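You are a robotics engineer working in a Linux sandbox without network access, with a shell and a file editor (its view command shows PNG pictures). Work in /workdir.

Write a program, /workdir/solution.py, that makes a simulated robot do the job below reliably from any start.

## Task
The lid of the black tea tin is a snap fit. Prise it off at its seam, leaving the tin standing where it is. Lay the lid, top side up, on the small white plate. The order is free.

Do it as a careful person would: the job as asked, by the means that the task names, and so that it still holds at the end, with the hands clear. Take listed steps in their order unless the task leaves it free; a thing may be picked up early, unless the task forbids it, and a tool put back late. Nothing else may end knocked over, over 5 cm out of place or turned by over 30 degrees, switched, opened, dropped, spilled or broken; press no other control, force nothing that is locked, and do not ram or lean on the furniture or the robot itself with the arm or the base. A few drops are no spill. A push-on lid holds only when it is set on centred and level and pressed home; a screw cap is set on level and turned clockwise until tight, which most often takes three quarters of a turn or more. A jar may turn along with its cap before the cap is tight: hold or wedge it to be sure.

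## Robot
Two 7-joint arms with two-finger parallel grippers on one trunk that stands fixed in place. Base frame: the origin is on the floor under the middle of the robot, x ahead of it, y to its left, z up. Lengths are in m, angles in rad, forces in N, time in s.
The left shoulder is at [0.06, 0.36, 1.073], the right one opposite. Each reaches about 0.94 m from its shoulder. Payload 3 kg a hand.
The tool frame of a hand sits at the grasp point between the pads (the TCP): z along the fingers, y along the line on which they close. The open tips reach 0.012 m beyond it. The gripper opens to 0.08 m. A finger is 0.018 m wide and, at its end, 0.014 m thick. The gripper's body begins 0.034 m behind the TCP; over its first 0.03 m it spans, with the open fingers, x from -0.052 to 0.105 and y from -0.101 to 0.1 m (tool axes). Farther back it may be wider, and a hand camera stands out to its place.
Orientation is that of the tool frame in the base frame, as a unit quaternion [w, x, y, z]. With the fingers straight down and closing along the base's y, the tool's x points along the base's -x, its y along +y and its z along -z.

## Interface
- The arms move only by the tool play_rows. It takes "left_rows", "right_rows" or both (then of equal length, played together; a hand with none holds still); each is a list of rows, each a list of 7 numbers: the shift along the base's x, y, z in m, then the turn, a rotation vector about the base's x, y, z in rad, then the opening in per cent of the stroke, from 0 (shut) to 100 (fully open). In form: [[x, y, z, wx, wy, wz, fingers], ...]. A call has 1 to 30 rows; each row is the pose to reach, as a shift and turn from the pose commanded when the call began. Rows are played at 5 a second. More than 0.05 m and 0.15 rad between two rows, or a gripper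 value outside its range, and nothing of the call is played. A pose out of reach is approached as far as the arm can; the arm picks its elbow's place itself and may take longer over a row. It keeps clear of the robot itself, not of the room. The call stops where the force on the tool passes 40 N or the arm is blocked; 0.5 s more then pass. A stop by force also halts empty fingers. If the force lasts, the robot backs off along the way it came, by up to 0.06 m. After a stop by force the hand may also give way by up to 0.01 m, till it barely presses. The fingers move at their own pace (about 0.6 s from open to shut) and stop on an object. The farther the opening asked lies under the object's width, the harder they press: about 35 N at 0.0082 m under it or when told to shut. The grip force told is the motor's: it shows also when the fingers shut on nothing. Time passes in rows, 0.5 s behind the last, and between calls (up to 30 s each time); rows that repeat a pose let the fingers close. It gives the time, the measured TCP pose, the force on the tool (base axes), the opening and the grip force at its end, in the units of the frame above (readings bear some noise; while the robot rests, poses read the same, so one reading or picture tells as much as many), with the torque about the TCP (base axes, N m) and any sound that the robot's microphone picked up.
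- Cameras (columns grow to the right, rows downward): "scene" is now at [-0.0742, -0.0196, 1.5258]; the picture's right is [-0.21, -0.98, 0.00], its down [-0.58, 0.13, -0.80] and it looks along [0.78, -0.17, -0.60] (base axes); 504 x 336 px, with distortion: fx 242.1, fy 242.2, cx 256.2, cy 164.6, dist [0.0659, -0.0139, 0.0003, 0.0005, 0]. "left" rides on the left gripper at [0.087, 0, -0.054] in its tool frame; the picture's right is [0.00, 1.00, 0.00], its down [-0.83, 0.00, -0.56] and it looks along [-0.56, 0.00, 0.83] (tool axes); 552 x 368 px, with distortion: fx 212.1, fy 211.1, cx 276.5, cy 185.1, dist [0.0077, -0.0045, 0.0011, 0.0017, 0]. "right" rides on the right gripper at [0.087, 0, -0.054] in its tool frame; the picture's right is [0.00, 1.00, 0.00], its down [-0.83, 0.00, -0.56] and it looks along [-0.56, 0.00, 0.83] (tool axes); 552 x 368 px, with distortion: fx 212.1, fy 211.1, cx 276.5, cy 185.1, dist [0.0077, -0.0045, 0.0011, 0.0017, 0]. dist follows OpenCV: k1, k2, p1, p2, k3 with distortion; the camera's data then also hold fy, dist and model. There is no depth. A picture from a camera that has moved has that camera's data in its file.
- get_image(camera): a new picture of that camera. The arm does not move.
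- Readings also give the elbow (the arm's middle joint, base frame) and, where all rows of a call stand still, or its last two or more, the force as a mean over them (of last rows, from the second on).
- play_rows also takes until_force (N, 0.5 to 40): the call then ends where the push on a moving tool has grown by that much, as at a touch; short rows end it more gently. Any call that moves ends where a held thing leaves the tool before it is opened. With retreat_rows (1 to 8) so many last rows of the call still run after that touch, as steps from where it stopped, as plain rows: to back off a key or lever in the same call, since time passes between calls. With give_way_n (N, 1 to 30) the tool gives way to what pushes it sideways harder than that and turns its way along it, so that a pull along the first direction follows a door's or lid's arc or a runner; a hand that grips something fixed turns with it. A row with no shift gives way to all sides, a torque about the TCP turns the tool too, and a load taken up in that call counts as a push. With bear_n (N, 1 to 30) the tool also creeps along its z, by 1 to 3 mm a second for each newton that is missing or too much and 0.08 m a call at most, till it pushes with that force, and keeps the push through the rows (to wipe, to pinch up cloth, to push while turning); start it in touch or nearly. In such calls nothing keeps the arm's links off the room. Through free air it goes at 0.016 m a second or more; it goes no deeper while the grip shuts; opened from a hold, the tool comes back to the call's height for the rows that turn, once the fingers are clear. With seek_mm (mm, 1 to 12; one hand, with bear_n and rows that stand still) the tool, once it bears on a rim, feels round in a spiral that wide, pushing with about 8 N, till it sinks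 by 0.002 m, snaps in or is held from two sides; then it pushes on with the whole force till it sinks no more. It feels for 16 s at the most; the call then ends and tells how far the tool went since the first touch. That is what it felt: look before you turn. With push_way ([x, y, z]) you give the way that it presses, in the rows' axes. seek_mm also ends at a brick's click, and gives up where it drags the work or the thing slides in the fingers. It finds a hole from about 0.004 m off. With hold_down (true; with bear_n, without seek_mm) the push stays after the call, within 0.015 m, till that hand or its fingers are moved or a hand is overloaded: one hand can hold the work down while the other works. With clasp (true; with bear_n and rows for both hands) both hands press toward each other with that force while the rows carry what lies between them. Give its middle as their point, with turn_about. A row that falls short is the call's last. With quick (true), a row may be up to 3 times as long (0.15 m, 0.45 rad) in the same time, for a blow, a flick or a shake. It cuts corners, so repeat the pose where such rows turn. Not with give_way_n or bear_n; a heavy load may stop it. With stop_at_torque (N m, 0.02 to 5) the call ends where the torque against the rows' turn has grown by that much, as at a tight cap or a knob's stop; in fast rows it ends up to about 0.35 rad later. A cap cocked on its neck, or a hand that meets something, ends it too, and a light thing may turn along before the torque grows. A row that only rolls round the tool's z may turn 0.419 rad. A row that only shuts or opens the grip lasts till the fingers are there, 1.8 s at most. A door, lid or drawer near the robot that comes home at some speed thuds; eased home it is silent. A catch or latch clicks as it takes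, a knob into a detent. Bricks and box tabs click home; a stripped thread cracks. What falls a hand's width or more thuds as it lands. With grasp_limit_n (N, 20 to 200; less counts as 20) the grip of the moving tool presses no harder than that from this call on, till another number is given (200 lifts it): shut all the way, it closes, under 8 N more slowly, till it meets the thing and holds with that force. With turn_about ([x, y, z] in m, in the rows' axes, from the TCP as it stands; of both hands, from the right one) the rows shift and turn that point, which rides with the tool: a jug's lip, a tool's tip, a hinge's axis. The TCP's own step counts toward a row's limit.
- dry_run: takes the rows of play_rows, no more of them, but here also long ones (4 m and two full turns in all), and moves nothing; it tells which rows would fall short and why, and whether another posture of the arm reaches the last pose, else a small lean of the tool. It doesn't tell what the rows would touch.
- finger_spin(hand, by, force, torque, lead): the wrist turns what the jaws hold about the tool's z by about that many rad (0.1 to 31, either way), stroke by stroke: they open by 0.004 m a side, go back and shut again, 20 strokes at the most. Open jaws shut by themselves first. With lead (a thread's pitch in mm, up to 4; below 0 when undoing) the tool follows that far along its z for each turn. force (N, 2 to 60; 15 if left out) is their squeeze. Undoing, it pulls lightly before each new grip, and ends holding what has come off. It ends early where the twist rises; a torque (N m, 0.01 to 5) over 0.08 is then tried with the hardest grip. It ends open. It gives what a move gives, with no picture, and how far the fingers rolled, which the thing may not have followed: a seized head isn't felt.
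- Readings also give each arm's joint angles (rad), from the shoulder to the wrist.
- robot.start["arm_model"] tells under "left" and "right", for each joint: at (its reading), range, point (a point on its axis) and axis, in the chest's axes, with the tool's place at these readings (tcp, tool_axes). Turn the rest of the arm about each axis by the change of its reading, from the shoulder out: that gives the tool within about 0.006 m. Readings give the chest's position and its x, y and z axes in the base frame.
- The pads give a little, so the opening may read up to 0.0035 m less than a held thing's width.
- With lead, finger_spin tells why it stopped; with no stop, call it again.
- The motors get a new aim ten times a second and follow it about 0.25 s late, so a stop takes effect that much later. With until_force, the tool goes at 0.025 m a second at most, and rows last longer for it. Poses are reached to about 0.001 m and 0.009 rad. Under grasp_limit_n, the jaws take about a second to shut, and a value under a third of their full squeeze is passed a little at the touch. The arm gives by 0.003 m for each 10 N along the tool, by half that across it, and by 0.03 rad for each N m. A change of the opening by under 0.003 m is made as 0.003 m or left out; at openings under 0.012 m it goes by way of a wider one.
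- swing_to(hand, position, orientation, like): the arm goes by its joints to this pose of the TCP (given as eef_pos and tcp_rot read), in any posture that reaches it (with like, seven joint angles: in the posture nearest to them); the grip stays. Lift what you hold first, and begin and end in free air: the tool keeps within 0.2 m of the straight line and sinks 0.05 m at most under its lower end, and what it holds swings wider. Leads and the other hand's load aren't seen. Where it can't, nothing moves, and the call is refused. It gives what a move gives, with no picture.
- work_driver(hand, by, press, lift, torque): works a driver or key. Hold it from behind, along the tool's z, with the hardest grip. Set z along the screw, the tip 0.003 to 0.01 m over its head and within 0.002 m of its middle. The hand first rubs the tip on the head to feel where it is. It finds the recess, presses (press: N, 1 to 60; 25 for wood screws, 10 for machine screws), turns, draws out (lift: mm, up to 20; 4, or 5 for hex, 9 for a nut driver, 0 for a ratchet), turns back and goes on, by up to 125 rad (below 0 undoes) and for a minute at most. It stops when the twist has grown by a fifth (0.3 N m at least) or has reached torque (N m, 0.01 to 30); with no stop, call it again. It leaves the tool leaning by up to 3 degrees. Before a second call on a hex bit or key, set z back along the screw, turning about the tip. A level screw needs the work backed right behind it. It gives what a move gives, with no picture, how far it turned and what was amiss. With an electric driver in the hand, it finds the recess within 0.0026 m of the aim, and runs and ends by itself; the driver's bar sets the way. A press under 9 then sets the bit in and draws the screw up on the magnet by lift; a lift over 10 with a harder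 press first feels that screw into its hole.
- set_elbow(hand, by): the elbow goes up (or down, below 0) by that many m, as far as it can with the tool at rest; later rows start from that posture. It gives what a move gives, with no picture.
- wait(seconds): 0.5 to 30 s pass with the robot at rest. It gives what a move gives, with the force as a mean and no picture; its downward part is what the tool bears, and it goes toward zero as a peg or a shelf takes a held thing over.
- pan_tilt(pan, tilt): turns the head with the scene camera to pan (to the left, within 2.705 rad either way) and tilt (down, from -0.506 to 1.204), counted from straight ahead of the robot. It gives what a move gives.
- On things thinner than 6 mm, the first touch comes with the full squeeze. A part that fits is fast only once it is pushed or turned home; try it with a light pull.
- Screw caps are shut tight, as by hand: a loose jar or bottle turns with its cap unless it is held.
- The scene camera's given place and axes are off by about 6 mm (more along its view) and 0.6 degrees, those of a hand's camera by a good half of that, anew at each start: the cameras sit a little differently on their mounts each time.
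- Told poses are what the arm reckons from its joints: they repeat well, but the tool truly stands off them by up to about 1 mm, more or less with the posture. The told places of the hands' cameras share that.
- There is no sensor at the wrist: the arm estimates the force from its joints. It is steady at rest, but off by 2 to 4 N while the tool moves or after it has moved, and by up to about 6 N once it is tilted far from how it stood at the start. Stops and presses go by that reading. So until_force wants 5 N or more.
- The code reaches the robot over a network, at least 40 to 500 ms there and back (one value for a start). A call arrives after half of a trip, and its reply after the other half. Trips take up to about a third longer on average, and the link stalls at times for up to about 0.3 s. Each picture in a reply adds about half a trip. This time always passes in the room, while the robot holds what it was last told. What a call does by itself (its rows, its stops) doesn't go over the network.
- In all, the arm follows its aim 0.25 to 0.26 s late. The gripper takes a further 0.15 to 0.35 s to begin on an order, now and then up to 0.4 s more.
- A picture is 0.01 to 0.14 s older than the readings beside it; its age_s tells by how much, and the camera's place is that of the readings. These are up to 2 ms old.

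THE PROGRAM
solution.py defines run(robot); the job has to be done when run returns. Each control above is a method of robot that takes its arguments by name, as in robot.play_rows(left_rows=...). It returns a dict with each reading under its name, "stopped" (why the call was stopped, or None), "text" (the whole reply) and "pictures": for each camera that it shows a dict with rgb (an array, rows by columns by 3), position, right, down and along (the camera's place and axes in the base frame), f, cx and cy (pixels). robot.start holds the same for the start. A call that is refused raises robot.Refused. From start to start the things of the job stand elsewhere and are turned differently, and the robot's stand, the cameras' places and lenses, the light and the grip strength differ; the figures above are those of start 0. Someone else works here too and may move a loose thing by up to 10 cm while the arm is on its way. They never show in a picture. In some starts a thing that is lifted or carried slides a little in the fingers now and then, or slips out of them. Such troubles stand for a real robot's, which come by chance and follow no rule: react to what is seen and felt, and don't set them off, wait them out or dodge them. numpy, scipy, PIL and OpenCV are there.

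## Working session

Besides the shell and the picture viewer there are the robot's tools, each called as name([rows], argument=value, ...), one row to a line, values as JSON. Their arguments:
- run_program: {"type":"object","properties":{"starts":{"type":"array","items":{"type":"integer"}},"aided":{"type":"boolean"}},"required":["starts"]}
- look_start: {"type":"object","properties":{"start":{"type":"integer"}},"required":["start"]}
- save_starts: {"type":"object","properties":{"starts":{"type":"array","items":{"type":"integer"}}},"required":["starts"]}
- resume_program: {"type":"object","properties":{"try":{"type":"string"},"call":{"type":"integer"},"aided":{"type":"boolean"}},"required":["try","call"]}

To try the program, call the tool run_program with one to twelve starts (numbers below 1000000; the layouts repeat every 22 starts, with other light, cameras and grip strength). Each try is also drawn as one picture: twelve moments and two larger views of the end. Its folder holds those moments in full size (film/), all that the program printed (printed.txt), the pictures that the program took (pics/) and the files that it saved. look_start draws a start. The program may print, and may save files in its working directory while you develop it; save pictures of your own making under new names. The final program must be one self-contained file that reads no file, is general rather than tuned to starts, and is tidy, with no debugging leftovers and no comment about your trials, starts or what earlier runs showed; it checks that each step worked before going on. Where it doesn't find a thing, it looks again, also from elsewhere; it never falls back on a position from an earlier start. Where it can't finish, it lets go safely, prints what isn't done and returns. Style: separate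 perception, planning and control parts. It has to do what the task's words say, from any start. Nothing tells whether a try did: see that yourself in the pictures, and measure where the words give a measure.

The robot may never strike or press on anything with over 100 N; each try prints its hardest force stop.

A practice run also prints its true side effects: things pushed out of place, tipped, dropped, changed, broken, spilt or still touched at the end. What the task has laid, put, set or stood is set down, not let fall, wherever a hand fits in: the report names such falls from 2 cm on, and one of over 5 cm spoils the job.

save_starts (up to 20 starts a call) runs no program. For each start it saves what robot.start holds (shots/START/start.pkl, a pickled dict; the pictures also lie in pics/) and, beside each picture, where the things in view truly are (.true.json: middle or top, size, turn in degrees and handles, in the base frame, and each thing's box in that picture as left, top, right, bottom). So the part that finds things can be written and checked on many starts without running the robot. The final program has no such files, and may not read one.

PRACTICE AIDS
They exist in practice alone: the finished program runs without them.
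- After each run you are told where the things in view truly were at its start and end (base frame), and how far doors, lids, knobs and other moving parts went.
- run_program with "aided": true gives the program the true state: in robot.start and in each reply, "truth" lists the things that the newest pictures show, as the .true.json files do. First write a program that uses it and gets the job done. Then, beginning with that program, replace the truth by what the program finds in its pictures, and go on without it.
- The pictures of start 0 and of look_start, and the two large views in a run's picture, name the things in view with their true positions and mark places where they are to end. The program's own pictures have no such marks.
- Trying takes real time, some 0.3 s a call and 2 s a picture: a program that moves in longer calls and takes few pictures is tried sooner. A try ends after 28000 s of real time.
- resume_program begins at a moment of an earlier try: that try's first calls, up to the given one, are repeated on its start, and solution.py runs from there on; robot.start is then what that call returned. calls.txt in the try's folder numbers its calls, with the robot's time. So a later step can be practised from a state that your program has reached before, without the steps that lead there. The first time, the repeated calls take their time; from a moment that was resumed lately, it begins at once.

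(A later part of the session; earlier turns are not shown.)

```bash
cd /workdir; ls; ls dev dev/parts; wc -l dev/parts/*; cat dev/build.sh; cat dev/parts/a_head.py dev/parts/b_perception.py
```

```text
__pycache__
dev
pics
runs
shots
solution.py
start0
dev:
base.py
base2.py
build.sh
e1.py
e10.py
e11.py
e12.py
e13.py
e14.py
e15.py
e16.py
e17.py
e18.py
e19.py
e2.py
e20.py
e21.py
e3.py
e4.py
e5.py
e6.py
e7.py
e8.py
e9.py
kin.py
kin2.py
mosaic.py
parts
percep.py
pr.sh
tplan.py

dev/parts:
a_head.py
b_perception.py
c_planning.py
d_control.py
z_debug.py
   74 dev/parts/a_head.py
  229 dev/parts/b_perception.py
  292 dev/parts/c_planning.py
  345 dev/parts/d_control.py
   50 dev/parts/z_debug.py
  990 total
#!/bin/bash
# build.sh [verbosity]  (no argument: the clean program)
cd /workdir/dev/parts
cat a_head.py b_perception.py c_planning.py d_control.py > /workdir/dev/percep.py
cp /workdir/dev/percep.py /workdir/solution.py
if [ -n "$1" ]; then sed "s/^VERB=1/VERB=$1/" z_debug.py >> /workdir/solution.py; fi
python3 -m py_compile /workdir/solution.py
"""Prise the snap lid off the tea tin and lay it, top side up, on the plate.

One hand grips the tin just under the lid's rim and pitches: its pads hold the
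tin down while the fingers' edges lever the rim up. The loose lid is wider than
the jaws open, so it is taken by its slightly narrower top and set down by
touch. Where no one hand reaches both tin and plate, the lid changes hands on
the counter. Lengths are in m, angles in rad, all in the base frame.
"""
import re
from collections import namedtuple
from itertools import chain

import cv2
import numpy as np
from scipy.ndimage import gaussian_filter, map_coordinates
from scipy.optimize import least_squares
from scipy.spatial.transform import Rotation

# The workplace and the things.
COUNTER = 0.89
WORK_MIDDLE, WORK_HALF = np.array([0.86, -0.03, 0.0]), (0.30, 0.48)
SEAM = COUNTER + 0.098          # underside of the rim of the shut lid
LID_HEIGHT = 0.0184
LID_STEP = 0.003                # height of the lid's narrower top
LID_GRIP = 0.0768               # opening of the jaws on that top
LID_HALF, LID_CORNER = 0.0378, 0.014
BEAD = 0.001                    # a loose lid rests this much higher on the tin
TIN_GRIP = 0.0733
PLATE_RADIUS, PLATE_RIM, PLATE_WELL = 0.099, COUNTER + 0.019, COUNTER + 0.006

# The gripper, in its tool frame.
TIP, FINGER_HALF = 0.0122, 0.00875
PAD_CORNER = np.array([FINGER_HALF, 0.0094, -0.004])    # y from the pad's face

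UP = np.array([0.0, 0.0, 1.0])
SIDES = {"left": 1, "right": -1}

Pose = namedtuple("Pose", "position rotation")
Found = namedtuple("Found", "centre yaw")


class Trouble(Exception):
    """A step cannot be finished."""


def unit(vector):
    return np.asarray(vector, float) / np.linalg.norm(vector)


def flat(point):
    return np.array([point[0], point[1], 0.0])


def bearing(vector):
    return np.arctan2(vector[1], vector[0])


def direction(heading):
    return np.array([np.cos(heading), np.sin(heading), 0.0])


def wrap(angle, period=2 * np.pi):
    return (angle + period / 2) % period - period / 2


def turn(vector):
    return Rotation.from_rotvec(vector).as_matrix()


def tool_pose(reply, side):
    w, x, y, z = reply[side + "_tcp_rot"]
    return Pose(np.array(reply[side + "_eef_pos"], float),
                Rotation.from_quat([x, y, z, w]).as_matrix())


# ---------------------------------------------------------------- perception

class View:
    """A picture with its camera. `mount` corrects the camera's told place:
    a shift and a turn in the camera's own axes."""

    def __init__(self, picture, mount=np.zeros(6)):
        self.picture = picture
        self.rgb = np.asarray(picture["rgb"], np.float32)
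        axes = np.array([picture[k] for k in ("right", "down", "along")], float).T
        self.position = np.array(picture["position"], float) + axes @ mount[:3]
        self.axes = axes @ turn(mount[3:])
        self.free = np.ones(self.rgb.shape[:2], np.float32)

    def project(self, points):
        """Pixels of points; those far outside the lens's field are put off the picture."""
        p = self.picture
        local = (points - self.position) @ self.axes
        depth = np.maximum(local[..., 2], 1e-4)
        x, y = local[..., 0] / depth, local[..., 1] / depth
        outside = x * x + y * y > 3.5
        r2 = np.minimum(x * x + y * y, 3.5)
        k1, k2, p1, p2, k3 = p.get("dist", (0,) * 5)
        gain = 1 + r2 * (k1 + r2 * (k2 + r2 * k3))
        u = x * gain + ~outside * (2 * p1 * x * y + p2 * (r2 + 2 * x * x))
        v = y * gain + ~outside * (2 * p2 * x * y + p1 * (r2 + 2 * y * y))
        pixels = np.stack([p["cx"] + p["f"] * u, p["cy"] + p.get("fy", p["f"]) * v], -1)
        return np.clip(pixels, -1e4, 1e4)

    def sample(self, image, points):
        """Values of an image at points of the room, and whether these are in view."""
        pixels = self.project(points)
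        where = [pixels[..., 1], pixels[..., 0]]
        return (map_coordinates(image, where, order=1),
                map_coordinates(self.free, where, order=1) > 0.99)

    def hide(self, corners):
        """Leave out the pixels that a convex body covers."""
        cv2.fillConvexPoly(self.free, cv2.convexHull(self.project(corners).astype(np.int32)), 0)

    def hide_fingers(self, tool, opening):
        for sign in (-1, 1):
            corners = [(x, sign * (opening / 2 + y), z)
                       for x in (-0.011, 0.011)
                       for y, z in ((-0.001, 0.014), (0.017, 0.014), (-0.001, -0.007),
                                    (0.006, -0.034), (0.034, -0.034))]
            self.hide(tool.position + np.array(corners) @ tool.rotation.T)

    def hide_box(self, centre, yaw, half, bottom, top):
        self.hide(np.array([flat(centre) + np.sqrt(2) * half * direction(yaw + np.pi / 4 * k) + z * UP
                            for k in (1, 3, 5, 7) for z in (bottom, top)]))

    def pixel_size(self, point):
        return np.linalg.norm(point - self.position) / self.picture["f"]


def calibrate_mount(picture, tool, opening):
    """How a hand camera sits on its mount, from where it sees the corner between
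    the dark pad and the white back of each finger."""
    view = View(picture)
    shade = gaussian_filter(np.sqrt(view.rgb.mean(2)), 0.8)
    shifts = np.stack(np.meshgrid(*[np.arange(-26, 26, 0.25)] * 2), -1).reshape(-1, 2)
    along = np.linspace(0.15, 0.8, 8)[:, None]
    corners, seen = [], []
    for sign in (-1, 1):
        corner = (PAD_CORNER + [0, opening / 2, 0]) * [1, sign, 1]
        border = np.vstack([corner + along * [0, 0, 0.016], corner + along * [-0.0175, 0, 0]])
        pixels = view.project(tool.position + border @ tool.rotation.T)
        u, v = (pixels[:, None] + shifts).transpose(2, 0, 1)
        step = (map_coordinates(shade, [v, u + sign], order=1)
                - map_coordinates(shade, [v, u - sign], order=1))
        corners.append(tool.position + tool.rotation @ corner)
        seen.append(view.project(corners[-1]) + shifts[np.sqrt(step.clip(0)).sum(0).argmax()])
    spread = np.repeat([0.003, 0.004], 3)

    def misfit(scaled):
        error = View(picture, scaled * spread).project(np.array(corners)) - seen
        return np.r_[error.ravel() / 0.3, scaled]

    return least_squares(misfit, np.zeros(6)).x * spread


def plan_view(view, image, middle, half, height, step):
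    """An image seen from straight above, at a given height: points, values, visibility."""
    xs, ys = (m + np.arange(-h, h + step / 2, step) for m, h in zip(middle, half))
    points = np.stack(np.meshgrid(xs, ys, [height], indexing="ij"), -1)[:, :, 0]
    return (points, *view.sample(image, points))


def masked_mean(values, visible, kernel, share):
    """Mean under a sliding kernel; NaN where less than `share` of it is in view."""
    kernel = (kernel / kernel.sum()).astype(np.float32)
    total, weight = (cv2.filter2D(a.astype(np.float32), -1, kernel, borderType=cv2.BORDER_CONSTANT)
                     for a in (values * visible, visible))
    return np.where(weight > share, total / np.maximum(weight, share), np.nan)


def kernel_offsets(reach, step):
    ticks = np.arange(-round(reach / step), round(reach / step) + 1) * step
    return np.stack(np.meshgrid(ticks, ticks, indexing="ij"), -1)


def edge_offsets(view, image, points, normals, reach):
    """Along each normal, how far off the image rises most, and by how much."""
    gap = max(0.0006, view.pixel_size(points.mean(0)))
    offsets = np.linspace(-reach, reach, 61)
    line = points[:, None] + offsets[:, None] * normals[:, None]
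    inner, inner_seen = view.sample(image, line - gap * normals[:, None])
    outer, outer_seen = view.sample(image, line + gap * normals[:, None])
    rise = (outer - inner) * (inner_seen & outer_seen).all(1, keepdims=True)
    return offsets[rise.argmax(1)], rise.max(1), (inner_seen & outer_seen).all(1)


def robust_solve(matrix, values, scale):
    """Least squares that disregards values lying well over `scale` off the fit."""
    solution = np.zeros(matrix.shape[1])
    for width in scale * np.array([8, 4, 2, 1, 1, 1]):
        weight = 1 / (1 + ((matrix @ solution - values) / width) ** 2)
        solution = np.linalg.solve((matrix.T * weight ** 2) @ matrix + 1e-6 * np.eye(len(solution)),
                                   (matrix.T * weight ** 2) @ values)
    return solution, np.abs(matrix @ solution - values) < 1.5 * scale


def lid_outline(lid):
    """Points round the top edge of a lid, and their outward normals."""
    straight = LID_HALF - LID_CORNER
    side = [([LID_HALF, t, 0], [1, 0, 0]) for t in np.linspace(-straight, straight, 17)]
    side += [([straight, straight, 0] + LID_CORNER * direction(a), direction(a))
             for a in np.linspace(0, np.pi / 2, 9)[1:-1]]
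    points, normals = (np.vstack([np.array(part) @ turn((lid.yaw + k * np.pi / 2) * UP).T for k in range(4)])
                       for part in zip(*side))
    return lid.centre + points, normals


def spot_lid(view, darkness, middle, half, top):
    """The places where a dark square of the lid's size stands out most, best first."""
    step = 0.003
    points, dark, visible = plan_view(view, darkness, middle, np.add(half, 0.06), top, step)
    offsets = kernel_offsets(0.06, step)
    away = (offsets * (offsets + (middle - view.position)[:2])).sum(-1) > 0
    yaws, scores = np.arange(0, np.pi / 2, np.pi / 18), []
    for yaw in yaws:
        beyond = np.abs(offsets @ turn(yaw * UP)[:2, :2]) - (LID_HALF - LID_CORNER)
        distance = np.linalg.norm(beyond.clip(0), axis=-1) - LID_CORNER
        scores.append(masked_mean(dark, visible, distance < -0.002, 0.6)
                      - masked_mean(dark, visible, (distance > 0.002) & (distance < 0.012) & away, 0.4))
    scores = np.nan_to_num(np.array(scores), nan=-1)
    scores[:, (np.abs(points - middle)[..., :2] > half).any(-1)] = -1
    found = []
    while scores.max() > 0.5 and len(found) < 3:
        k, i, j = np.unravel_index(scores.argmax(), scores.shape)
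        found.append(Found(points[i, j], yaws[k]))
        scores[:, np.linalg.norm(points - points[i, j], axis=-1) < 0.06] = -1
    return found


def fit_lid(view, shade, lid):
    """Fit the lid's outline where it borders on the background. Gives the lid
    and the share of that outline which the picture bears out."""
    pixel = view.pixel_size(lid.centre)
    for reach in (0.006, 0.004, 0.003):
        points, normals = lid_outline(lid)
        offset, rise, seen = edge_offsets(view, shade, points, normals, max(reach, 2 * pixel))
        seen &= ((points - view.position) * normals).sum(1) > -0.002
        used = seen & (rise > 0.1)
        if used.sum() < 20:
            return lid, 0.0
        lever = np.cross(points - lid.centre, normals)[:, 2] / LID_HALF
        matrix = np.column_stack([normals[:, :2], lever, np.ones(len(points))])[used]
        keep_size = [0, 0, 0, 1.0]
        change, agree = robust_solve(np.vstack([matrix, keep_size]), np.r_[offset[used], 0], 0.0003 + 0.5 * pixel)
        lid = Found(lid.centre + [change[0], change[1], 0], lid.yaw + change[2] / LID_HALF)
    if abs(change[3]) > 0.0025 + pixel:
        return lid, 0.0
    return lid, agree[:-1].sum() / seen.sum()


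def find_lid(view, top, middle=WORK_MIDDLE, half=WORK_HALF):
    """The lid with its top at the given height, within `half` of `middle`, or None."""
    red = view.rgb[..., 0]
    red = gaussian_filter(red / np.percentile(red, 65), 0.6)
    darkness = ((0.6 - red) / 0.35).clip(0, 1)
    for guess in spot_lid(view, darkness, flat(middle), half, top):
        lid, share = fit_lid(view, np.sqrt(red.clip(0.1, 0.7)), guess)
        if share > 0.55:
            return lid
    return None


def fit_plate(view, shade, centre):
    """Fit the plate's rim. Gives its centre and the share of the rim that is borne out."""
    normals = np.array([direction(a) for a in np.arange(0, 2 * np.pi, np.pi / 60)])
    pixel = view.pixel_size(centre)
    for reach in (0.02, 0.01, 0.006):
        offset, fall, seen = edge_offsets(view, -shade, centre + PLATE_RADIUS * normals, normals,
                                          max(reach, 2 * pixel))
        used = seen & (fall > 0.08)
        if used.sum() < 25:
            return centre, 0.0
        matrix = np.column_stack([normals[:, :2], np.ones(len(normals))])[used]
        change, agree = robust_solve(np.vstack([matrix, [0, 0, 2.0]]), np.r_[offset[used], 0], 0.001 + 0.5 * pixel)
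        centre = centre + [change[0], change[1], 0]
    if abs(change[2]) > 0.005 + pixel:
        return centre, 0.0
    return centre, agree[:-1].sum() / seen.sum()


def find_plate(view, middle=WORK_MIDDLE, half=WORK_HALF):
    """The plate, a disc that is whiter than the counter round it, or None."""
    white = view.rgb.min(2)
    white = gaussian_filter(white / np.median(white), 0.6)
    step = 0.005
    points, values, visible = plan_view(view, np.log(white.clip(0.5, 3)), middle, np.add(half, 0.13), PLATE_RIM, step)
    radius = np.linalg.norm(kernel_offsets(0.125, step), axis=-1) - PLATE_RADIUS
    scores = np.nan_to_num(masked_mean(values, visible, (radius > -0.03) & (radius < -0.003), 0.3)
                           - masked_mean(values, visible, (radius > 0.003) & (radius < 0.025), 0.25), nan=-1)
    scores[(np.abs(points - middle)[..., :2] > half).any(-1)] = -1
    best, best_share = None, 0.5
    for _ in range(3):
        if scores.max() < 0.15:
            break
        guess = points[np.unravel_index(scores.argmax(), scores.shape)]
        scores[np.linalg.norm(points - guess, axis=-1) < 0.05] = -1
        centre, share = fit_plate(view, np.log(white.clip(0.5, 4)), guess)
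        if share > best_share:
            best, best_share = Found(centre, 0.0), share
    return best
```

```bash
cd /workdir; cat dev/parts/c_planning.py
```

```text
# ------------------------------------------------------------------ planning

STAGE_HEIGHT = COUNTER + 0.31   # the arms swing at this height only
TIN_TOP = SEAM + LID_HEIGHT + BEAD
PITCHES = np.radians([80, 70, 63, 55, 46, 38])

Hold = namedtuple("Hold", "pitch inset")    # inset: how far short of the lid's middle
Approach = namedtuple("Approach", "side heading hold posture")
Drop = namedtuple("Drop", "spot heading")

# What a plan must offer, from the best down to the least: the arm's ease, the
# hold's inset, and how far short of the plate's middle the lid may lie.
Demand = namedtuple("Demand", "ease inset shortfall")
DEMANDS = [Demand(0.6, 0.006, 0), Demand(0.4, 0.010, 0.005), Demand(0.3, 0.014, 0.012),
           Demand(0.2, 0.016, 0.02), Demand(0.1, 0.016, 0.028), Demand(0.05, 0.016, 0.036)]


class ArmModel:
    """Kinematics of one arm, for many postures at once."""

    def __init__(self, start, side):
        model = start["arm_model"][side]
        axes, chest = np.array(start["chest axes"]).T, np.array(start["chest position"])
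        self.side = side
        self.zero = np.array(model["at"])
        self.low, self.high = np.array(model["range"]).T
        self.points = np.array(model["point"]) @ axes.T + chest
        self.axes = np.array([unit(a) for a in model["axis"]]) @ axes.T
        self.tool = Pose(axes @ model["tcp"] + chest, axes @ np.array(model["tool_axes"]).T)
        self.shoulder = self.points[0]
        self.seeds = np.random.default_rng(0).uniform(
            [-1.2, -0.3, -1.0, 1.0, -2.6, 0.0, -3.3], [1.2, 1.0, 1.0, 2.6, 2.6, 1.6, 1.7], (40, 7))

    def forward(self, postures):
        """Tool poses, and a point on and the direction of each joint's axis."""
        rotation, shift = np.tile(np.eye(3), (len(postures), 1, 1)), np.zeros((len(postures), 3))
        points, axes = [], []
        for point, axis, angles in zip(self.points, self.axes, (postures - self.zero).T):
            points.append(rotation @ point + shift)
            axes.append(rotation @ axis)
            rotation = rotation @ turn(np.outer(angles, axis))
            shift = points[-1] - rotation @ point
        tool = Pose(rotation @ self.tool.position + shift, rotation @ self.tool.rotation)
        return tool, np.stack(points, 1), np.stack(axes, 1)

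    def linearise(self, postures, pose):
        tool, points, axes = self.forward(postures)
        twist = Rotation.from_matrix(pose.rotation @ tool.rotation.transpose(0, 2, 1)).as_rotvec()
        jacobian = np.concatenate([np.cross(axes, tool.position[:, None] - points), 0.2 * axes], 2)
        return np.c_[pose.position - tool.position, 0.2 * twist], jacobian.transpose(0, 2, 1)

    def solve(self, pose, postures, rounds):
        """Postures for a pose, found near the given ones and kept off the joint limits."""
        for left in range(rounds, 0, -1):
            error, jacobian = self.linearise(postures, pose)
            push = 0.3 * (postures.clip(self.low + 0.5, self.high - 0.5) - postures) * (left > 4)
            damping = (1e-4 + 0.05 * (error ** 2).sum(1))[:, None, None] * np.eye(6)
            transposed = jacobian.transpose(0, 2, 1)
            rest = error[..., None] - jacobian @ push[..., None]
            step = push + (transposed @ np.linalg.solve(jacobian @ transposed + damping, rest))[..., 0]
            step /= np.maximum(1, np.abs(step).max(1, keepdims=True) / 0.5)
            postures = (postures + step).clip(self.low, self.high)
        return postures

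    def clearance(self, postures, tin):
        """Least gap between forearm, wrist or palm and the counter's things or the tin."""
        tool, points, axes = self.forward(postures)
        wrist = points[:, 4]
        forearm = axes[:, 4] * np.sign(((points[:, 3] - wrist) * axes[:, 4]).sum(1, keepdims=True))
        balls = [(wrist + t * forearm, 0.055) for t in (0.08, 0.16, 0.24, 0.32)]
        balls += [(wrist + t * axes[:, 5], 0.05) for t in (-0.07, -0.035, 0, 0.035, 0.07)]
        balls += [(tool.position - t * tool.rotation[..., 2], 0.046) for t in (0.12, 0.16, 0.2, 0.25)]
        balls += [(tool.position + tool.rotation @ [0, y, -0.065], 0.034) for y in (-0.07, -0.035, 0, 0.035, 0.07)]
        centres, radii = np.stack([b[0] for b in balls], 1), np.array([b[1] for b in balls])
        gaps = centres[..., 2] - (PLATE_RIM + 0.002)
        if tin is not None:
            beside = np.linalg.norm((centres - tin)[..., :2], axis=-1) - 0.053
            gaps = np.minimum(gaps, np.hypot(beside.clip(0), (centres[..., 2] - TIN_TOP).clip(0)))
        return (gaps - radii).min(1)

    def stretch_left(self, pose):
        """How much farther the arm could stretch at a pose, at best."""
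        to_shoulder = self.shoulder - (pose.position - 0.207 * pose.rotation[:, 2])
        along = to_shoulder @ pose.rotation[:, 2]
        return 0.7195 - np.hypot(along, np.sqrt(to_shoulder @ to_shoulder - along ** 2) - 0.088)

    def swivel(self, postures):
        """How far the elbow is swung aside from straight up."""
        _, points, _ = self.forward(postures)
        normal = np.cross(points[:, 3] - self.shoulder, points[:, 4] - self.shoulder)
        upright = np.cross(UP, points[:, 4] - self.shoulder)
        cosine = (normal * upright).sum(1) / np.linalg.norm(normal, axis=1) / np.linalg.norm(upright, axis=1)
        return np.arccos(cosine.clip(-1, 1))

    def follow(self, path, tin=None, posture=None):
        """The ease with which the arm follows a path (1: at ease, under 0: not at
        all) and the posture to begin it in."""
        stretch = min(self.stretch_left(pose) for pose in path) / 0.025
        if stretch < 0:
            return -1.0, None
        postures = self.seeds if posture is None else np.array([posture])
        first = postures = self.solve(path[0], postures, 40 if posture is None else 4)
        ease = np.full(len(postures), min(stretch, 1.0))
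        for pose in path:
            postures = self.solve(pose, postures, 14)
            error, _ = self.linearise(postures, pose)
            limits = np.minimum(postures - self.low, self.high - postures).min(1)
            ease = np.minimum.reduce([ease, limits / 0.4, self.clearance(postures, tin) / 0.02,
                                      (0.9 - self.swivel(postures)) / 0.5])
            ease[np.linalg.norm(error, axis=1) > 0.001] = -1
            if ease.max() < 0:
                return -1.0, None
        best = np.argmax(ease - 0.4 * self.swivel(first) * (ease > 0) + (ease > 0))
        return ease[best], first[best]


def tool_rotation(heading, pitch):
    """Fingers along the heading and pitched down, jaws level, camera on top."""
    ahead = direction(heading)
    z = ahead * np.cos(pitch) - UP * np.sin(pitch)
    x = ahead * np.sin(pitch) + UP * np.cos(pitch)
    return np.column_stack([x, np.cross(z, x), z])


def shifted(pose, shift):
    return Pose(pose.position + shift, pose.rotation)


def at_height(pose, height):
    return Pose(flat(pose.position) + height * UP, pose.rotation)


def drawn_back(pose, distance):
    return shifted(pose, -distance * unit(np.cross(UP, pose.rotation[:, 1])))


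def staged(pose):
    """The pose drawn back and up to where the arm may swing."""
    return at_height(drawn_back(pose, 0.09), STAGE_HEIGHT)


def park_pose(side):
    return Pose(np.array([0.36, 0.52 * SIDES[side], STAGE_HEIGHT + 0.02]), np.diag([-1.0, 1.0, -1.0]))


def viewing_pose(arm, point):
    """The parked hand brought to where its camera sees a point ahead of the fingers."""
    way = flat(point - arm.shoulder) - [0.17, 0, 0]
    way *= min(1, 0.66 / np.linalg.norm(way))
    parked = park_pose(arm.side)
    return Pose(flat(arm.shoulder) + way + parked.position[2] * UP, parked.rotation)


def face_headings(arm, lid):
    """Headings square to a thing's faces, the one most in line with the arm first."""
    radial = bearing(lid.centre - arm.shoulder)
    off = wrap(lid.yaw - radial, np.pi / 2)
    return radial + off, radial + off - np.copysign(np.pi / 2, off)


def nearest_face(lid, heading):
    return heading + wrap(lid.yaw - heading, np.pi / 2)


def prise_path(lid, heading):
    """Stage, look-out, in front of the tin, round the tin, and just under the rim."""
    ahead = direction(heading)
    grip = Pose(flat(lid.centre) - 0.024 * ahead + (SEAM - FINGER_HALF - 0.001) * UP, tool_rotation(heading, 0))
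    return [staged(grip), shifted(grip, 0.07 * UP - 0.06 * ahead),
            shifted(grip, -0.004 * UP - 0.05 * ahead), shifted(grip, -0.004 * UP), grip]


def levered(grip, angle):
    """The gripping pose pitched about the middle of the pads."""
    pads = grip.rotation @ [0, 0, 0.004]
    pitch = turn(-angle * grip.rotation[:, 1])
    return Pose(grip.position + pads - pitch @ pads, pitch @ grip.rotation)


def plan_prise(arms, lid):
    options = []
    for arm in arms:
        for heading in face_headings(arm, lid):
            path = prise_path(lid, heading)
            ease, posture = arm.follow(path + [levered(path[-1], a) for a in (0.25, 0.5)])
            aside = abs(heading - bearing(lid.centre - arm.shoulder))
            options.append((min(ease, 0.8) - 0.02 * aside, Approach(arm.side, heading, None, posture)))
    ease, approach = max(options, key=lambda option: option[0])
    if ease < 0.05:
        raise Trouble("no hand reaches the tin's seam")
    return approach


def hold_pose(top, heading, hold):
    """Where the fingertips stand on the lid's shoulders, `top` being the middle of its top."""
    ahead = TIP * np.cos(hold.pitch) - FINGER_HALF * np.sin(hold.pitch)
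    below = TIP * np.sin(hold.pitch) + FINGER_HALF * np.cos(hold.pitch)
    return Pose(top - (ahead + hold.inset) * direction(heading) + (below - LID_STEP) * UP,
                tool_rotation(heading, hold.pitch))


def lifted(pose, hold):
    """The pose at the height at which the held lid passes over the tin."""
    return at_height(pose, hold_pose((TIN_TOP + LID_HEIGHT + 0.008) * UP, 0, hold).position[2])


def pick_path(lid, heading, hold):
    """Stage, look-out, just over the lid, on it, and with it lifted."""
    on = hold_pose(lid.centre, heading, hold)
    return [staged(on), shifted(on, 0.05 * UP), shifted(on, 0.010 * UP), on, lifted(on, hold)]


def drop_path(drop, hold):
    """High over a spot, low over it, with the lid lying on it, and stage."""
    down = hold_pose(drop.spot + LID_HEIGHT * UP, drop.heading, hold)
    return [lifted(drawn_back(down, 0.025), hold), shifted(down, 0.03 * UP), down, staged(down)]


def between(start, end, share):
    twist = Rotation.from_matrix(end.rotation @ start.rotation.T).as_rotvec()
    return Pose(start.position + share * (end.position - start.position), turn(share * twist) @ start.rotation)


def plan_drop(arm, route, posture, hold, spot, tin, demand):
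    """How the arm, at the end of a route, can lay the lid on a spot, or None."""
    radial = bearing(spot - arm.shoulder)
    if spot[2] > COUNTER:
        spot = spot - demand.shortfall * direction(radial)
    for off in (0, 0.3, -0.3, 0.6, -0.6, 0.9, -0.9):
        drop = Drop(spot, radial + off)
        path = drop_path(drop, hold)
        if route:
            path = route + [between(route[-1], path[0], share) for share in (0.33, 0.67)] + path
        if arm.follow(path, tin, posture)[0] >= demand.ease:
            return drop
    return None


def plan_leg(arm, lid, spot, tin, demand, holds):
    """One hand's way with the lid to a spot: approach and drop, or None."""
    for hold in holds:
        for heading in face_headings(arm, lid):
            route = pick_path(lid, heading, hold)
            ease, posture = arm.follow(route, tin)
            drop = ease >= demand.ease and plan_drop(arm, route, posture, hold, spot, tin, demand)
            if drop:
                return Approach(arm.side, heading, hold, posture), drop
    return None


def relay_spots(tin, plate, refused):
    """Free places on the counter between the arms, the handiest first."""
    spots = [np.array([x, y, COUNTER]) for x in (0.72, 0.76, 0.80) for y in np.arange(-0.15, 0.16, 0.03)]
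    keep_off = [(tin, 0.15), (plate, PLATE_RADIUS + 0.08)] + [(spot, 0.07) for spot in refused]
    free = [s for s in spots if all(np.linalg.norm(flat(s - p)) > gap for p, gap in keep_off)]
    return sorted(free, key=lambda s: np.hypot(s[0], abs(s[1]) + 0.3))[:4]


def replan_drop(arm, pose, posture, hold, plate, tin, refused):
    """Where the lid goes from the pose it is held in: on the plate or else on the counter."""
    for spot in [flat(plate) + PLATE_WELL * UP] + relay_spots(tin, plate, refused):
        for demand in DEMANDS[1:]:
            drop = plan_drop(arm, [pose, lifted(drawn_back(pose, 0.025), hold)], posture, hold, spot, tin, demand)
            if drop:
                return drop
    raise Trouble("there is no place in reach to lay the lid")


def plan_carry(arms, lid, plate, tin, refused):
    """The next leg of the lid's way: straight to the plate or, where that is too
    far, to a place from which the rest can be done."""
    well = flat(plate) + PLATE_WELL * UP
    for demand in DEMANDS:
        holds = [Hold(pitch, demand.inset) for pitch in PITCHES]
        finishers = []
        for arm in sorted(arms, key=lambda arm: np.linalg.norm(well - arm.shoulder)):
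            fit = [hold for hold in holds if plan_drop(arm, [], None, hold, well, tin, demand)]
            leg = plan_leg(arm, lid, well, tin, demand, fit)
            if leg:
                return leg
            finishers.append((arm, fit))
        if not any(fit for _, fit in finishers):
            continue
        for spot in relay_spots(tin, plate, refused):
            for first in arms:
                leg = plan_leg(first, lid, spot, tin, demand, holds)
                relayed = leg and Found(spot + LID_HEIGHT * UP, leg[1].heading)
                if leg and any(plan_leg(arm, relayed, well, tin, demand, fit) for arm, fit in finishers):
                    return leg
    raise Trouble("no hand can take the lid to the plate")
```

```bash
cd /workdir; cat dev/parts/d_control.py; cat dev/parts/z_debug.py
```

```text
# ------------------------------------------------------------------- control

class Link:
    """Calls to the robot. Keeps the newest readings and whether the lid was last
    heard to pop off or to snap on."""

    def __init__(self, robot):
        self.robot, self.state, self.lid_loose = robot, robot.start, False

    def call(self, name, **arguments):
        try:
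            reply = getattr(self.robot, name)(**arguments)
        except self.robot.Refused as refusal:
            raise Trouble(f"{name} was refused: {refusal}") from refusal
        self.state = {**self.state, **reply}
        for line in reply["text"].splitlines():
            if line.startswith("heard"):
                for sound in re.findall(r"pop|snap", line):
                    self.lid_loose = sound == "pop"
        return reply

    def picture(self, camera):
        return self.call("get_image", camera=camera)["pictures"][camera]


class Hand:
    """One arm with its gripper and camera."""

    def __init__(self, link, side):
        self.link, self.side = link, side
        self.arm = ArmModel(link.state, side)
        self.aim, self.jaws = self.pose, 100.0
        self.mount = calibrate_mount(link.state["pictures"][side], self.pose, self.opening)

    @property
    def pose(self):
        return tool_pose(self.link.state, self.side)

    @property
    def opening(self):
        return self.link.state[self.side + "_opening"]

    @property
    def posture(self):
        return np.array(self.link.state[self.side + "_joint angles"])

    def look(self):
        view = View(self.link.picture(self.side), self.mount)
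        view.hide_fingers(self.pose, self.opening)
        return view

    def row(self, pose):
        twist = Rotation.from_matrix(pose.rotation @ self.aim.rotation.T).as_rotvec()
        return [float(v) for v in (*(pose.position - self.aim.position), *twist, self.jaws)]

    def play(self, poses, **options):
        """Play poses as rows. Tells why they were stopped, or None."""
        for first in range(0, len(poses), 30):
            batch = poses[first:first + 30]
            reply = self.link.call("play_rows", **{self.side + "_rows": [self.row(p) for p in batch]}, **options)
            if reply["stopped"]:
                self.aim = self.pose
                return reply["stopped"]
            self.aim = batch[-1]
        return None

    def line(self, pose, speed, rest=1):
        """Rows along the straight way to a pose."""
        row = self.row(pose)
        count = int(max(np.linalg.norm(row[:3]) / (0.2 * speed), np.linalg.norm(row[3:6]) / (0.6 * speed))) + 1
        return [between(self.aim, pose, k / count) for k in range(1, count + 1)] + [pose] * rest

    def move(self, pose, speed=0.2):
        stopped = self.play(self.line(pose, speed))
        if stopped or np.linalg.norm(self.pose.position - pose.position) > 0.008:
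            self.aim = self.pose
            raise Trouble(f"the {self.side} hand did not get where it should ({stopped or 'fell short'})")

    def settle(self, pose, speed=0.1):
        """Move through free air and take out what error remains."""
        self.move(pose, speed)
        for _ in range(2):
            if np.linalg.norm(self.pose.position - pose.position) > 0.0007:
                self.aim = Pose(self.pose.position, self.aim.rotation)
                self.move(pose)

    def lower_to_touch(self, depth, speed=0.006):
        """Go down slowly; tells whether something was met within that depth."""
        return bool(self.play(self.line(shifted(self.aim, -depth * UP), speed), until_force=5))

    def set_jaws(self, opening):
        self.jaws = float(opening)
        self.play([self.aim] * 5)

    def swing(self, pose, posture=None):
        like = {} if posture is None else {"like": [float(q) for q in posture]}
        x, y, z, w = Rotation.from_matrix(pose.rotation).as_quat()
        reply = self.link.call("swing_to", hand=self.side, position=[float(v) for v in pose.position],
                               orientation=[float(v) for v in (w, x, y, z)], **like)
        self.aim = self.pose
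        if reply["stopped"] or np.linalg.norm(self.pose.position - pose.position) > 0.01:
            raise Trouble(f"the {self.side} arm's swing ended early ({reply['stopped']})")
        self.aim = pose

    def rise(self):
        """Go up from the work, as far as the arm can, to where it may swing."""
        if self.aim.position[2] < STAGE_HEIGHT - 0.02:
            self.play(self.line(shifted(self.aim, 0.04 * UP), 0.1))
            self.play(self.line(staged(self.aim), 0.15))
            self.aim = self.pose

    def park(self):
        parked = park_pose(self.side)
        if np.linalg.norm(self.aim.position - parked.position) < 0.01:
            return
        if np.allclose(self.aim.rotation, parked.rotation, atol=0.1):
            self.move(parked)
        else:
            self.rise()
            self.swing(parked, self.arm.solve(parked, self.arm.zero[None], 40)[0])


class Job:
    """The steps of the job. Each begins with a fresh look at how things stand."""

    def __init__(self, robot):
        self.link = Link(robot)
        self.hands = {side: Hand(self.link, side) for side in SIDES}
        self.arms = [hand.arm for hand in self.hands.values()]
        self.lid = self.tin = self.plate = None
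        self.lid_lifted = self.lid_laid = False
        self.uneven_spots = []

    def do(self):
        """Work on until the lid is seen lying on the plate. Gives the last trouble, or None."""
        trouble = None
        for _ in range(14):
            try:
                self.survey()
                if not self.link.lid_loose:
                    self.prise()
                elif self.lid_laid and np.linalg.norm(flat(self.lid.centre - self.plate)) < 0.05:
                    return None
                else:
                    self.carry()
            except Trouble as error:
                trouble = error
        return trouble or Trouble("the lid did not stay where it was laid")

    def only(self, side):
        """One hand, with the other out of its way."""
        for other in self.hands.values():
            if other.side != side:
                other.park()
        return self.hands.get(side)

    def view_of(self, point):
        arm = min(self.arms, key=lambda arm: np.linalg.norm(point - arm.shoulder))
        hand = self.only(arm.side)
        hand.move(viewing_pose(arm, point))
        return hand.look()

    def search(self, name, find, overview):
        """Find a thing in the overview and make sure of it from close by. Failing
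        that, look for it from several places along the counter."""
        places = (WORK_MIDDLE + [x, y, 0] for x in (-0.12, 0.12) for y in (-0.28, 0, 0.28))
        for view in chain([overview], map(self.view_of, places)):
            rough = find(view, WORK_MIDDLE, WORK_HALF)
            if rough:
                found = find(self.view_of(rough.centre), rough.centre, (0.12, 0.12))
                if found:
                    return found
        raise Trouble(f"the {name} was not found")

    def lid_anywhere(self, view, middle, half):
        """The lid on the tin or, once it has been lifted, on the counter or the plate."""
        if not self.lid_lifted:
            return find_lid(view, TIN_TOP - BEAD * (not self.link.lid_loose), middle, half)
        on_tin = find_lid(view, TIN_TOP, self.tin, (0.03, 0.03))
        view.hide_box(self.tin, 0, 0.05, COUNTER, TIN_TOP)
        lid = find_lid(view, COUNTER + LID_HEIGHT, middle, half)
        if lid and np.linalg.norm(flat(lid.centre - self.plate)) < PLATE_RADIUS:
            return find_lid(view, PLATE_WELL + LID_HEIGHT, lid.centre, (0.02, 0.02)) or lid
        return lid or on_tin

    def survey(self):
        self.only(None)
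        overview = self.link.picture("scene")
        self.plate = self.search("plate", find_plate, View(overview)).centre
        self.lid = self.search("lid", self.lid_anywhere, View(overview))
        if self.lid.centre[2] > SEAM:
            self.tin = flat(self.lid.centre)

    def stage(self, approach, pose):
        hand = self.only(approach.side)
        hand.swing(pose, approach.posture)
        return hand

    def sight(self, hand):
        """The lid, seen anew by the hand; it has to lie about where it was planned for."""
        seen = find_lid(hand.look(), self.lid.centre[2], self.lid.centre, (0.04, 0.04))
        if (not seen or np.linalg.norm(seen.centre - self.lid.centre) > 0.02
                or abs(wrap(seen.yaw - self.lid.yaw, np.pi / 2)) > 0.15):
            raise Trouble("the lid is no longer where it was seen")
        return seen

    def prise(self):
        approach = plan_prise(self.arms, self.lid)
        path = prise_path(self.lid, approach.heading)
        hand = self.stage(approach, path[0])
        try:
            for index in (1, 2):
                self.lid = self.sight(hand)
                path = prise_path(self.lid, nearest_face(self.lid, approach.heading))
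                hand.settle(path[index], 0.15)
            if np.linalg.norm(self.sight(hand).centre - self.lid.centre) > 0.01:
                raise Trouble("the tin has been moved")
            hand.move(path[3], 0.05)
            hand.move(path[4], 0.02)
            self.lever(hand, path[4])
        finally:
            if hand.jaws < 100:
                hand.set_jaws(100)
            if hand.aim.position[2] < TIN_TOP:
                hand.play(hand.line(at_height(hand.aim, path[3].position[2]), 0.02))
                hand.play(hand.line(drawn_back(hand.aim, 0.06), 0.06))
            hand.play(hand.line(path[0], 0.2))

    def lever(self, hand, grip):
        """Grip the tin under the rim, bear down a little and pitch until the lid
        pops. Then lift the rim clear of the bead, lest the lid slip back on."""
        hand.set_jaws(0)
        if abs(hand.opening - TIN_GRIP) > 0.002:
            raise Trouble("the fingers did not get round the tin")
        pressed, popped_at = shifted(grip, -0.002 * UP), np.inf
        for angle in np.radians(np.arange(6, 43, 6)):
            if hand.play([levered(pressed, angle - back) for back in np.radians([4, 2, 0, 0])]):
                break
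            if self.link.lid_loose:
                popped_at = min(popped_at, angle)
            if angle > popped_at + 0.2:
                break
        hand.move(hand.pose)
        hand.set_jaws(95)
        if self.link.lid_loose:
            hand.move(shifted(hand.aim, 0.003 * UP), 0.01)
        hand.move(shifted(hand.aim, -0.006 * UP), 0.01)
        if not self.link.lid_loose:
            raise Trouble("the lid did not come loose")

    def carry(self):
        approach, drop = plan_carry(self.arms, self.lid, self.plate, self.tin, self.uneven_spots)
        hand = self.stage(approach, pick_path(self.lid, approach.heading, approach.hold)[0])
        self.lid_laid = False
        try:
            self.pick(hand, approach)
            self.lay(hand, drop, approach.hold)
        finally:
            if self.holds_lid(hand) and self.lid_lifted:
                hand.lower_to_touch(hand.aim.position[2] - COUNTER, 0.02)
            if hand.jaws < 100:
                hand.set_jaws(100)
            hand.rise()

    @staticmethod
    def holds_lid(hand):
        return hand.jaws == 0 and abs(hand.opening - LID_GRIP) < 0.0028

    def pick(self, hand, approach):
        """Take the lid by its top. A first squeeze centres it between the pads, so
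        that both fingertips can then stand on its shoulders for the full hold."""
        for index in (1, 2, 2):
            self.lid = self.sight(hand)
            path = pick_path(self.lid, nearest_face(self.lid, approach.heading), approach.hold)
            hand.settle(path[index])
        on = path[3]
        hand.move(shifted(on, 0.001 * UP), 0.01)
        hand.set_jaws(0)
        hand.set_jaws(100)
        hand.move(shifted(on, -0.0015 * UP), 0.005)
        hand.set_jaws(0)
        if not self.holds_lid(hand):
            raise Trouble("the fingers missed the lid")
        if not self.link.lid_loose:
            raise Trouble("the lid snapped back on")
        self.lid_lifted = True
        hand.move(shifted(on, 0.02 * UP), 0.02)
        hand.move(path[4], 0.08)

    def lay(self, hand, drop, hold):
        """Bring the lid low over its place, make sure of that, and set it down by touch."""
        for _ in range(4):
            path = drop_path(drop, hold)
            if np.linalg.norm(flat(path[1].position - hand.aim.position)) > 0.04:
                hand.move(lifted(drawn_back(hand.aim, 0.025 * (hand.aim.position[2] < TIN_TOP)), hold), 0.1)
                hand.move(path[0], 0.12)
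            hand.move(path[1], 0.1)
            if not self.holds_lid(hand):
                raise Trouble("the lid slipped out of the fingers")
            onto_plate = drop.spot[2] > COUNTER
            if not onto_plate or self.plate_stayed(hand, drop):
                if self.touch_down(hand, path[2]) or onto_plate:
                    hand.set_jaws(100)
                    hand.move(shifted(hand.aim, 0.012 * UP), 0.03)
                    self.lid_laid = onto_plate
                    return
                self.uneven_spots.append(drop.spot)
                hand.move(path[1], 0.05)
            drop = replan_drop(hand.arm, hand.aim, hand.posture, hold, self.plate, self.tin, self.uneven_spots)
        raise Trouble("no place for the lid could be made sure of")

    def plate_stayed(self, hand, drop):
        """Look for the plate round the held lid, or else from the head, and note where it is."""
        view = hand.look()
        view.hide_box(drop.spot, drop.heading, LID_HALF + 0.003, drop.spot[2] + 0.03, drop.spot[2] + 0.03 + LID_HEIGHT)
        seen = (find_plate(view, self.plate, (0.13, 0.13))
                or find_plate(View(self.link.picture("scene"))))
        if not seen:
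            raise Trouble("the plate is no longer where it was seen")
        stayed = np.linalg.norm(seen.centre - self.plate) < 0.008
        self.plate = seen.centre
        return stayed

    @staticmethod
    def touch_down(hand, down):
        """Lower the lid until it is felt to rest. Tells whether it lies as low as it should."""
        hand.move(shifted(down, 0.012 * UP), 0.04)
        for _ in range(3):
            hand.lower_to_touch(hand.aim.position[2] - down.position[2] + 0.008)
            if hand.pose.position[2] < down.position[2] + 0.003:
                return True
        return False


def run(robot):
    job = Job(robot)
    trouble = job.do()
    try:
        job.only(None)
    except Trouble as error:
        print("A hand could not be parked:", error)
    if trouble:
        undone = "laid on the plate" if job.link.lid_loose else "prised off or laid on the plate"
        print(f"Not done: the lid is not {undone}; {trouble}.")


# ---- development logging
import pickle as _pk, sys as _sys
np.set_printoptions(precision=4, suppress=True, linewidth=200)
_T={}; _N=[0]; _V=[]
VERB=1
def _tr(name):
    t=_T.get(name)
    return '' if not t else '%s(%d %d %d-%d y%d t%d)'%(name[:3],round(t['centre'][0]*1000),round(t['centre'][1]*1000),round(t['foot_top_z'][0]*1000),round(t['foot_top_z'][1]*1000),t['yaw'],t['tilt'])
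_call=Link.call
def _lcall(self,name,**a):
    r=_call(self,name,**a); _N[0]+=1
    for t in r.get('truth',[]) or []: _T[t['name']]=t
    ex=[x[:110] for x in r['text'].split('\n') if not x.startswith(('left','right','chest','head p','clock'))]
    if ex and name!='get_image': print('  #%d t%.0f'%(_N[0],self.state['clock']),name,ex,_tr('lid'))
    return r
Link.call=_lcall
def _wrap_find(fn,name):
    def w(view,*a,**k):
        r=fn(view,*a,**k); t=_T.get(name); c=None if r is None else getattr(r,'centre',r)
        _V.append((name,{**view.picture,'rgb':np.asarray(view.picture['rgb'])},view.position,view.axes,view.free>0,a,t,None if r is None else tuple(r)))
        if c is None: s='none'
        elif t: s='err %.1f %.1f'%tuple((c-t['centre'])[:2]*1000)+(' yaw %.1f'%np.degrees(wrap(r.yaw-np.radians(t['yaw']),np.pi/2)) if name=='lid' else '')
        else: s='%.1f %.1f'%tuple(c[:2]*1000)+(' yaw %.1f'%np.degrees(r.yaw) if name=='lid' else '')
        if VERB>1 or c is None: print('  #%d v%d find %s camz %.2f:'%(_N[0],len(_V)-1,name,view.position[2]),s)
        return r
    return w
find_lid=_wrap_find(find_lid,'lid'); find_plate=_wrap_find(find_plate,'side plate')
_sj=Hand.set_jaws
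def _set(self,o):
    _sj(self,o); s=self.link.state; e=self.aim.rotation[:,1]@(self.pose.position-self.aim.position)
    if VERB>1 or o==0: print('  #%d jaws %d %s o%.1f g%.0f z%.4f ez%.1f ey%.1f Fz%.1f'%(_N[0],o,self.side,self.opening*1000,s[self.side+'_grasp_force'],self.pose.position[2],(self.pose.position-self.aim.position)[2]*1000,e*1000,s[self.side+'_wrist_force'][2]),_tr('lid'))
Hand.set_jaws=_set
_stage=Job.stage
def _st(self,ap,pose):
    print('#%d stage %s heading %.0f pitch %.0f'%(_N[0],ap.side,np.degrees(ap.heading),np.degrees(ap.pitch)))
    return _stage(self,ap,pose)
Job.stage=_st
_tinit=Trouble.__init__
def _ti(self,*a):
    _tinit(self,*a); print('  #%d !! %s'%(_N[0],type(self).__name__),str(a)[:150])
Trouble.__init__=_ti
_run=run
def run(robot):
    for t in robot.start.get('truth',[]) or []: _T[t['name']]=t
    try: _run(robot)
    finally:
        print('end',_tr('lid'),_tr('tea tin'))
        _pk.dump(_V,open('views.pkl','wb'))
```

```bash
cd /workdir; sed -i "s/np.degrees(ap.heading),np.degrees(ap.pitch)))/np.degrees(ap.heading),np.degrees(ap.hold.pitch if ap.hold else 0)), ap.hold.inset if ap.hold else '', 't%.0f'%self.link.state['clock'])/" dev/parts/z_debug.py; dev/build.sh 1; cat dev/pr.sh; ls runs | tail -3
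```

```text
#!/bin/bash
d=$(ls -d /workdir/runs/*/ | sort | tail -${1:-1})
for x in $d; do echo == $x; cut -c1-${2:-210} $x/printed.txt; done
028_start16
028_start4
029_start16
```

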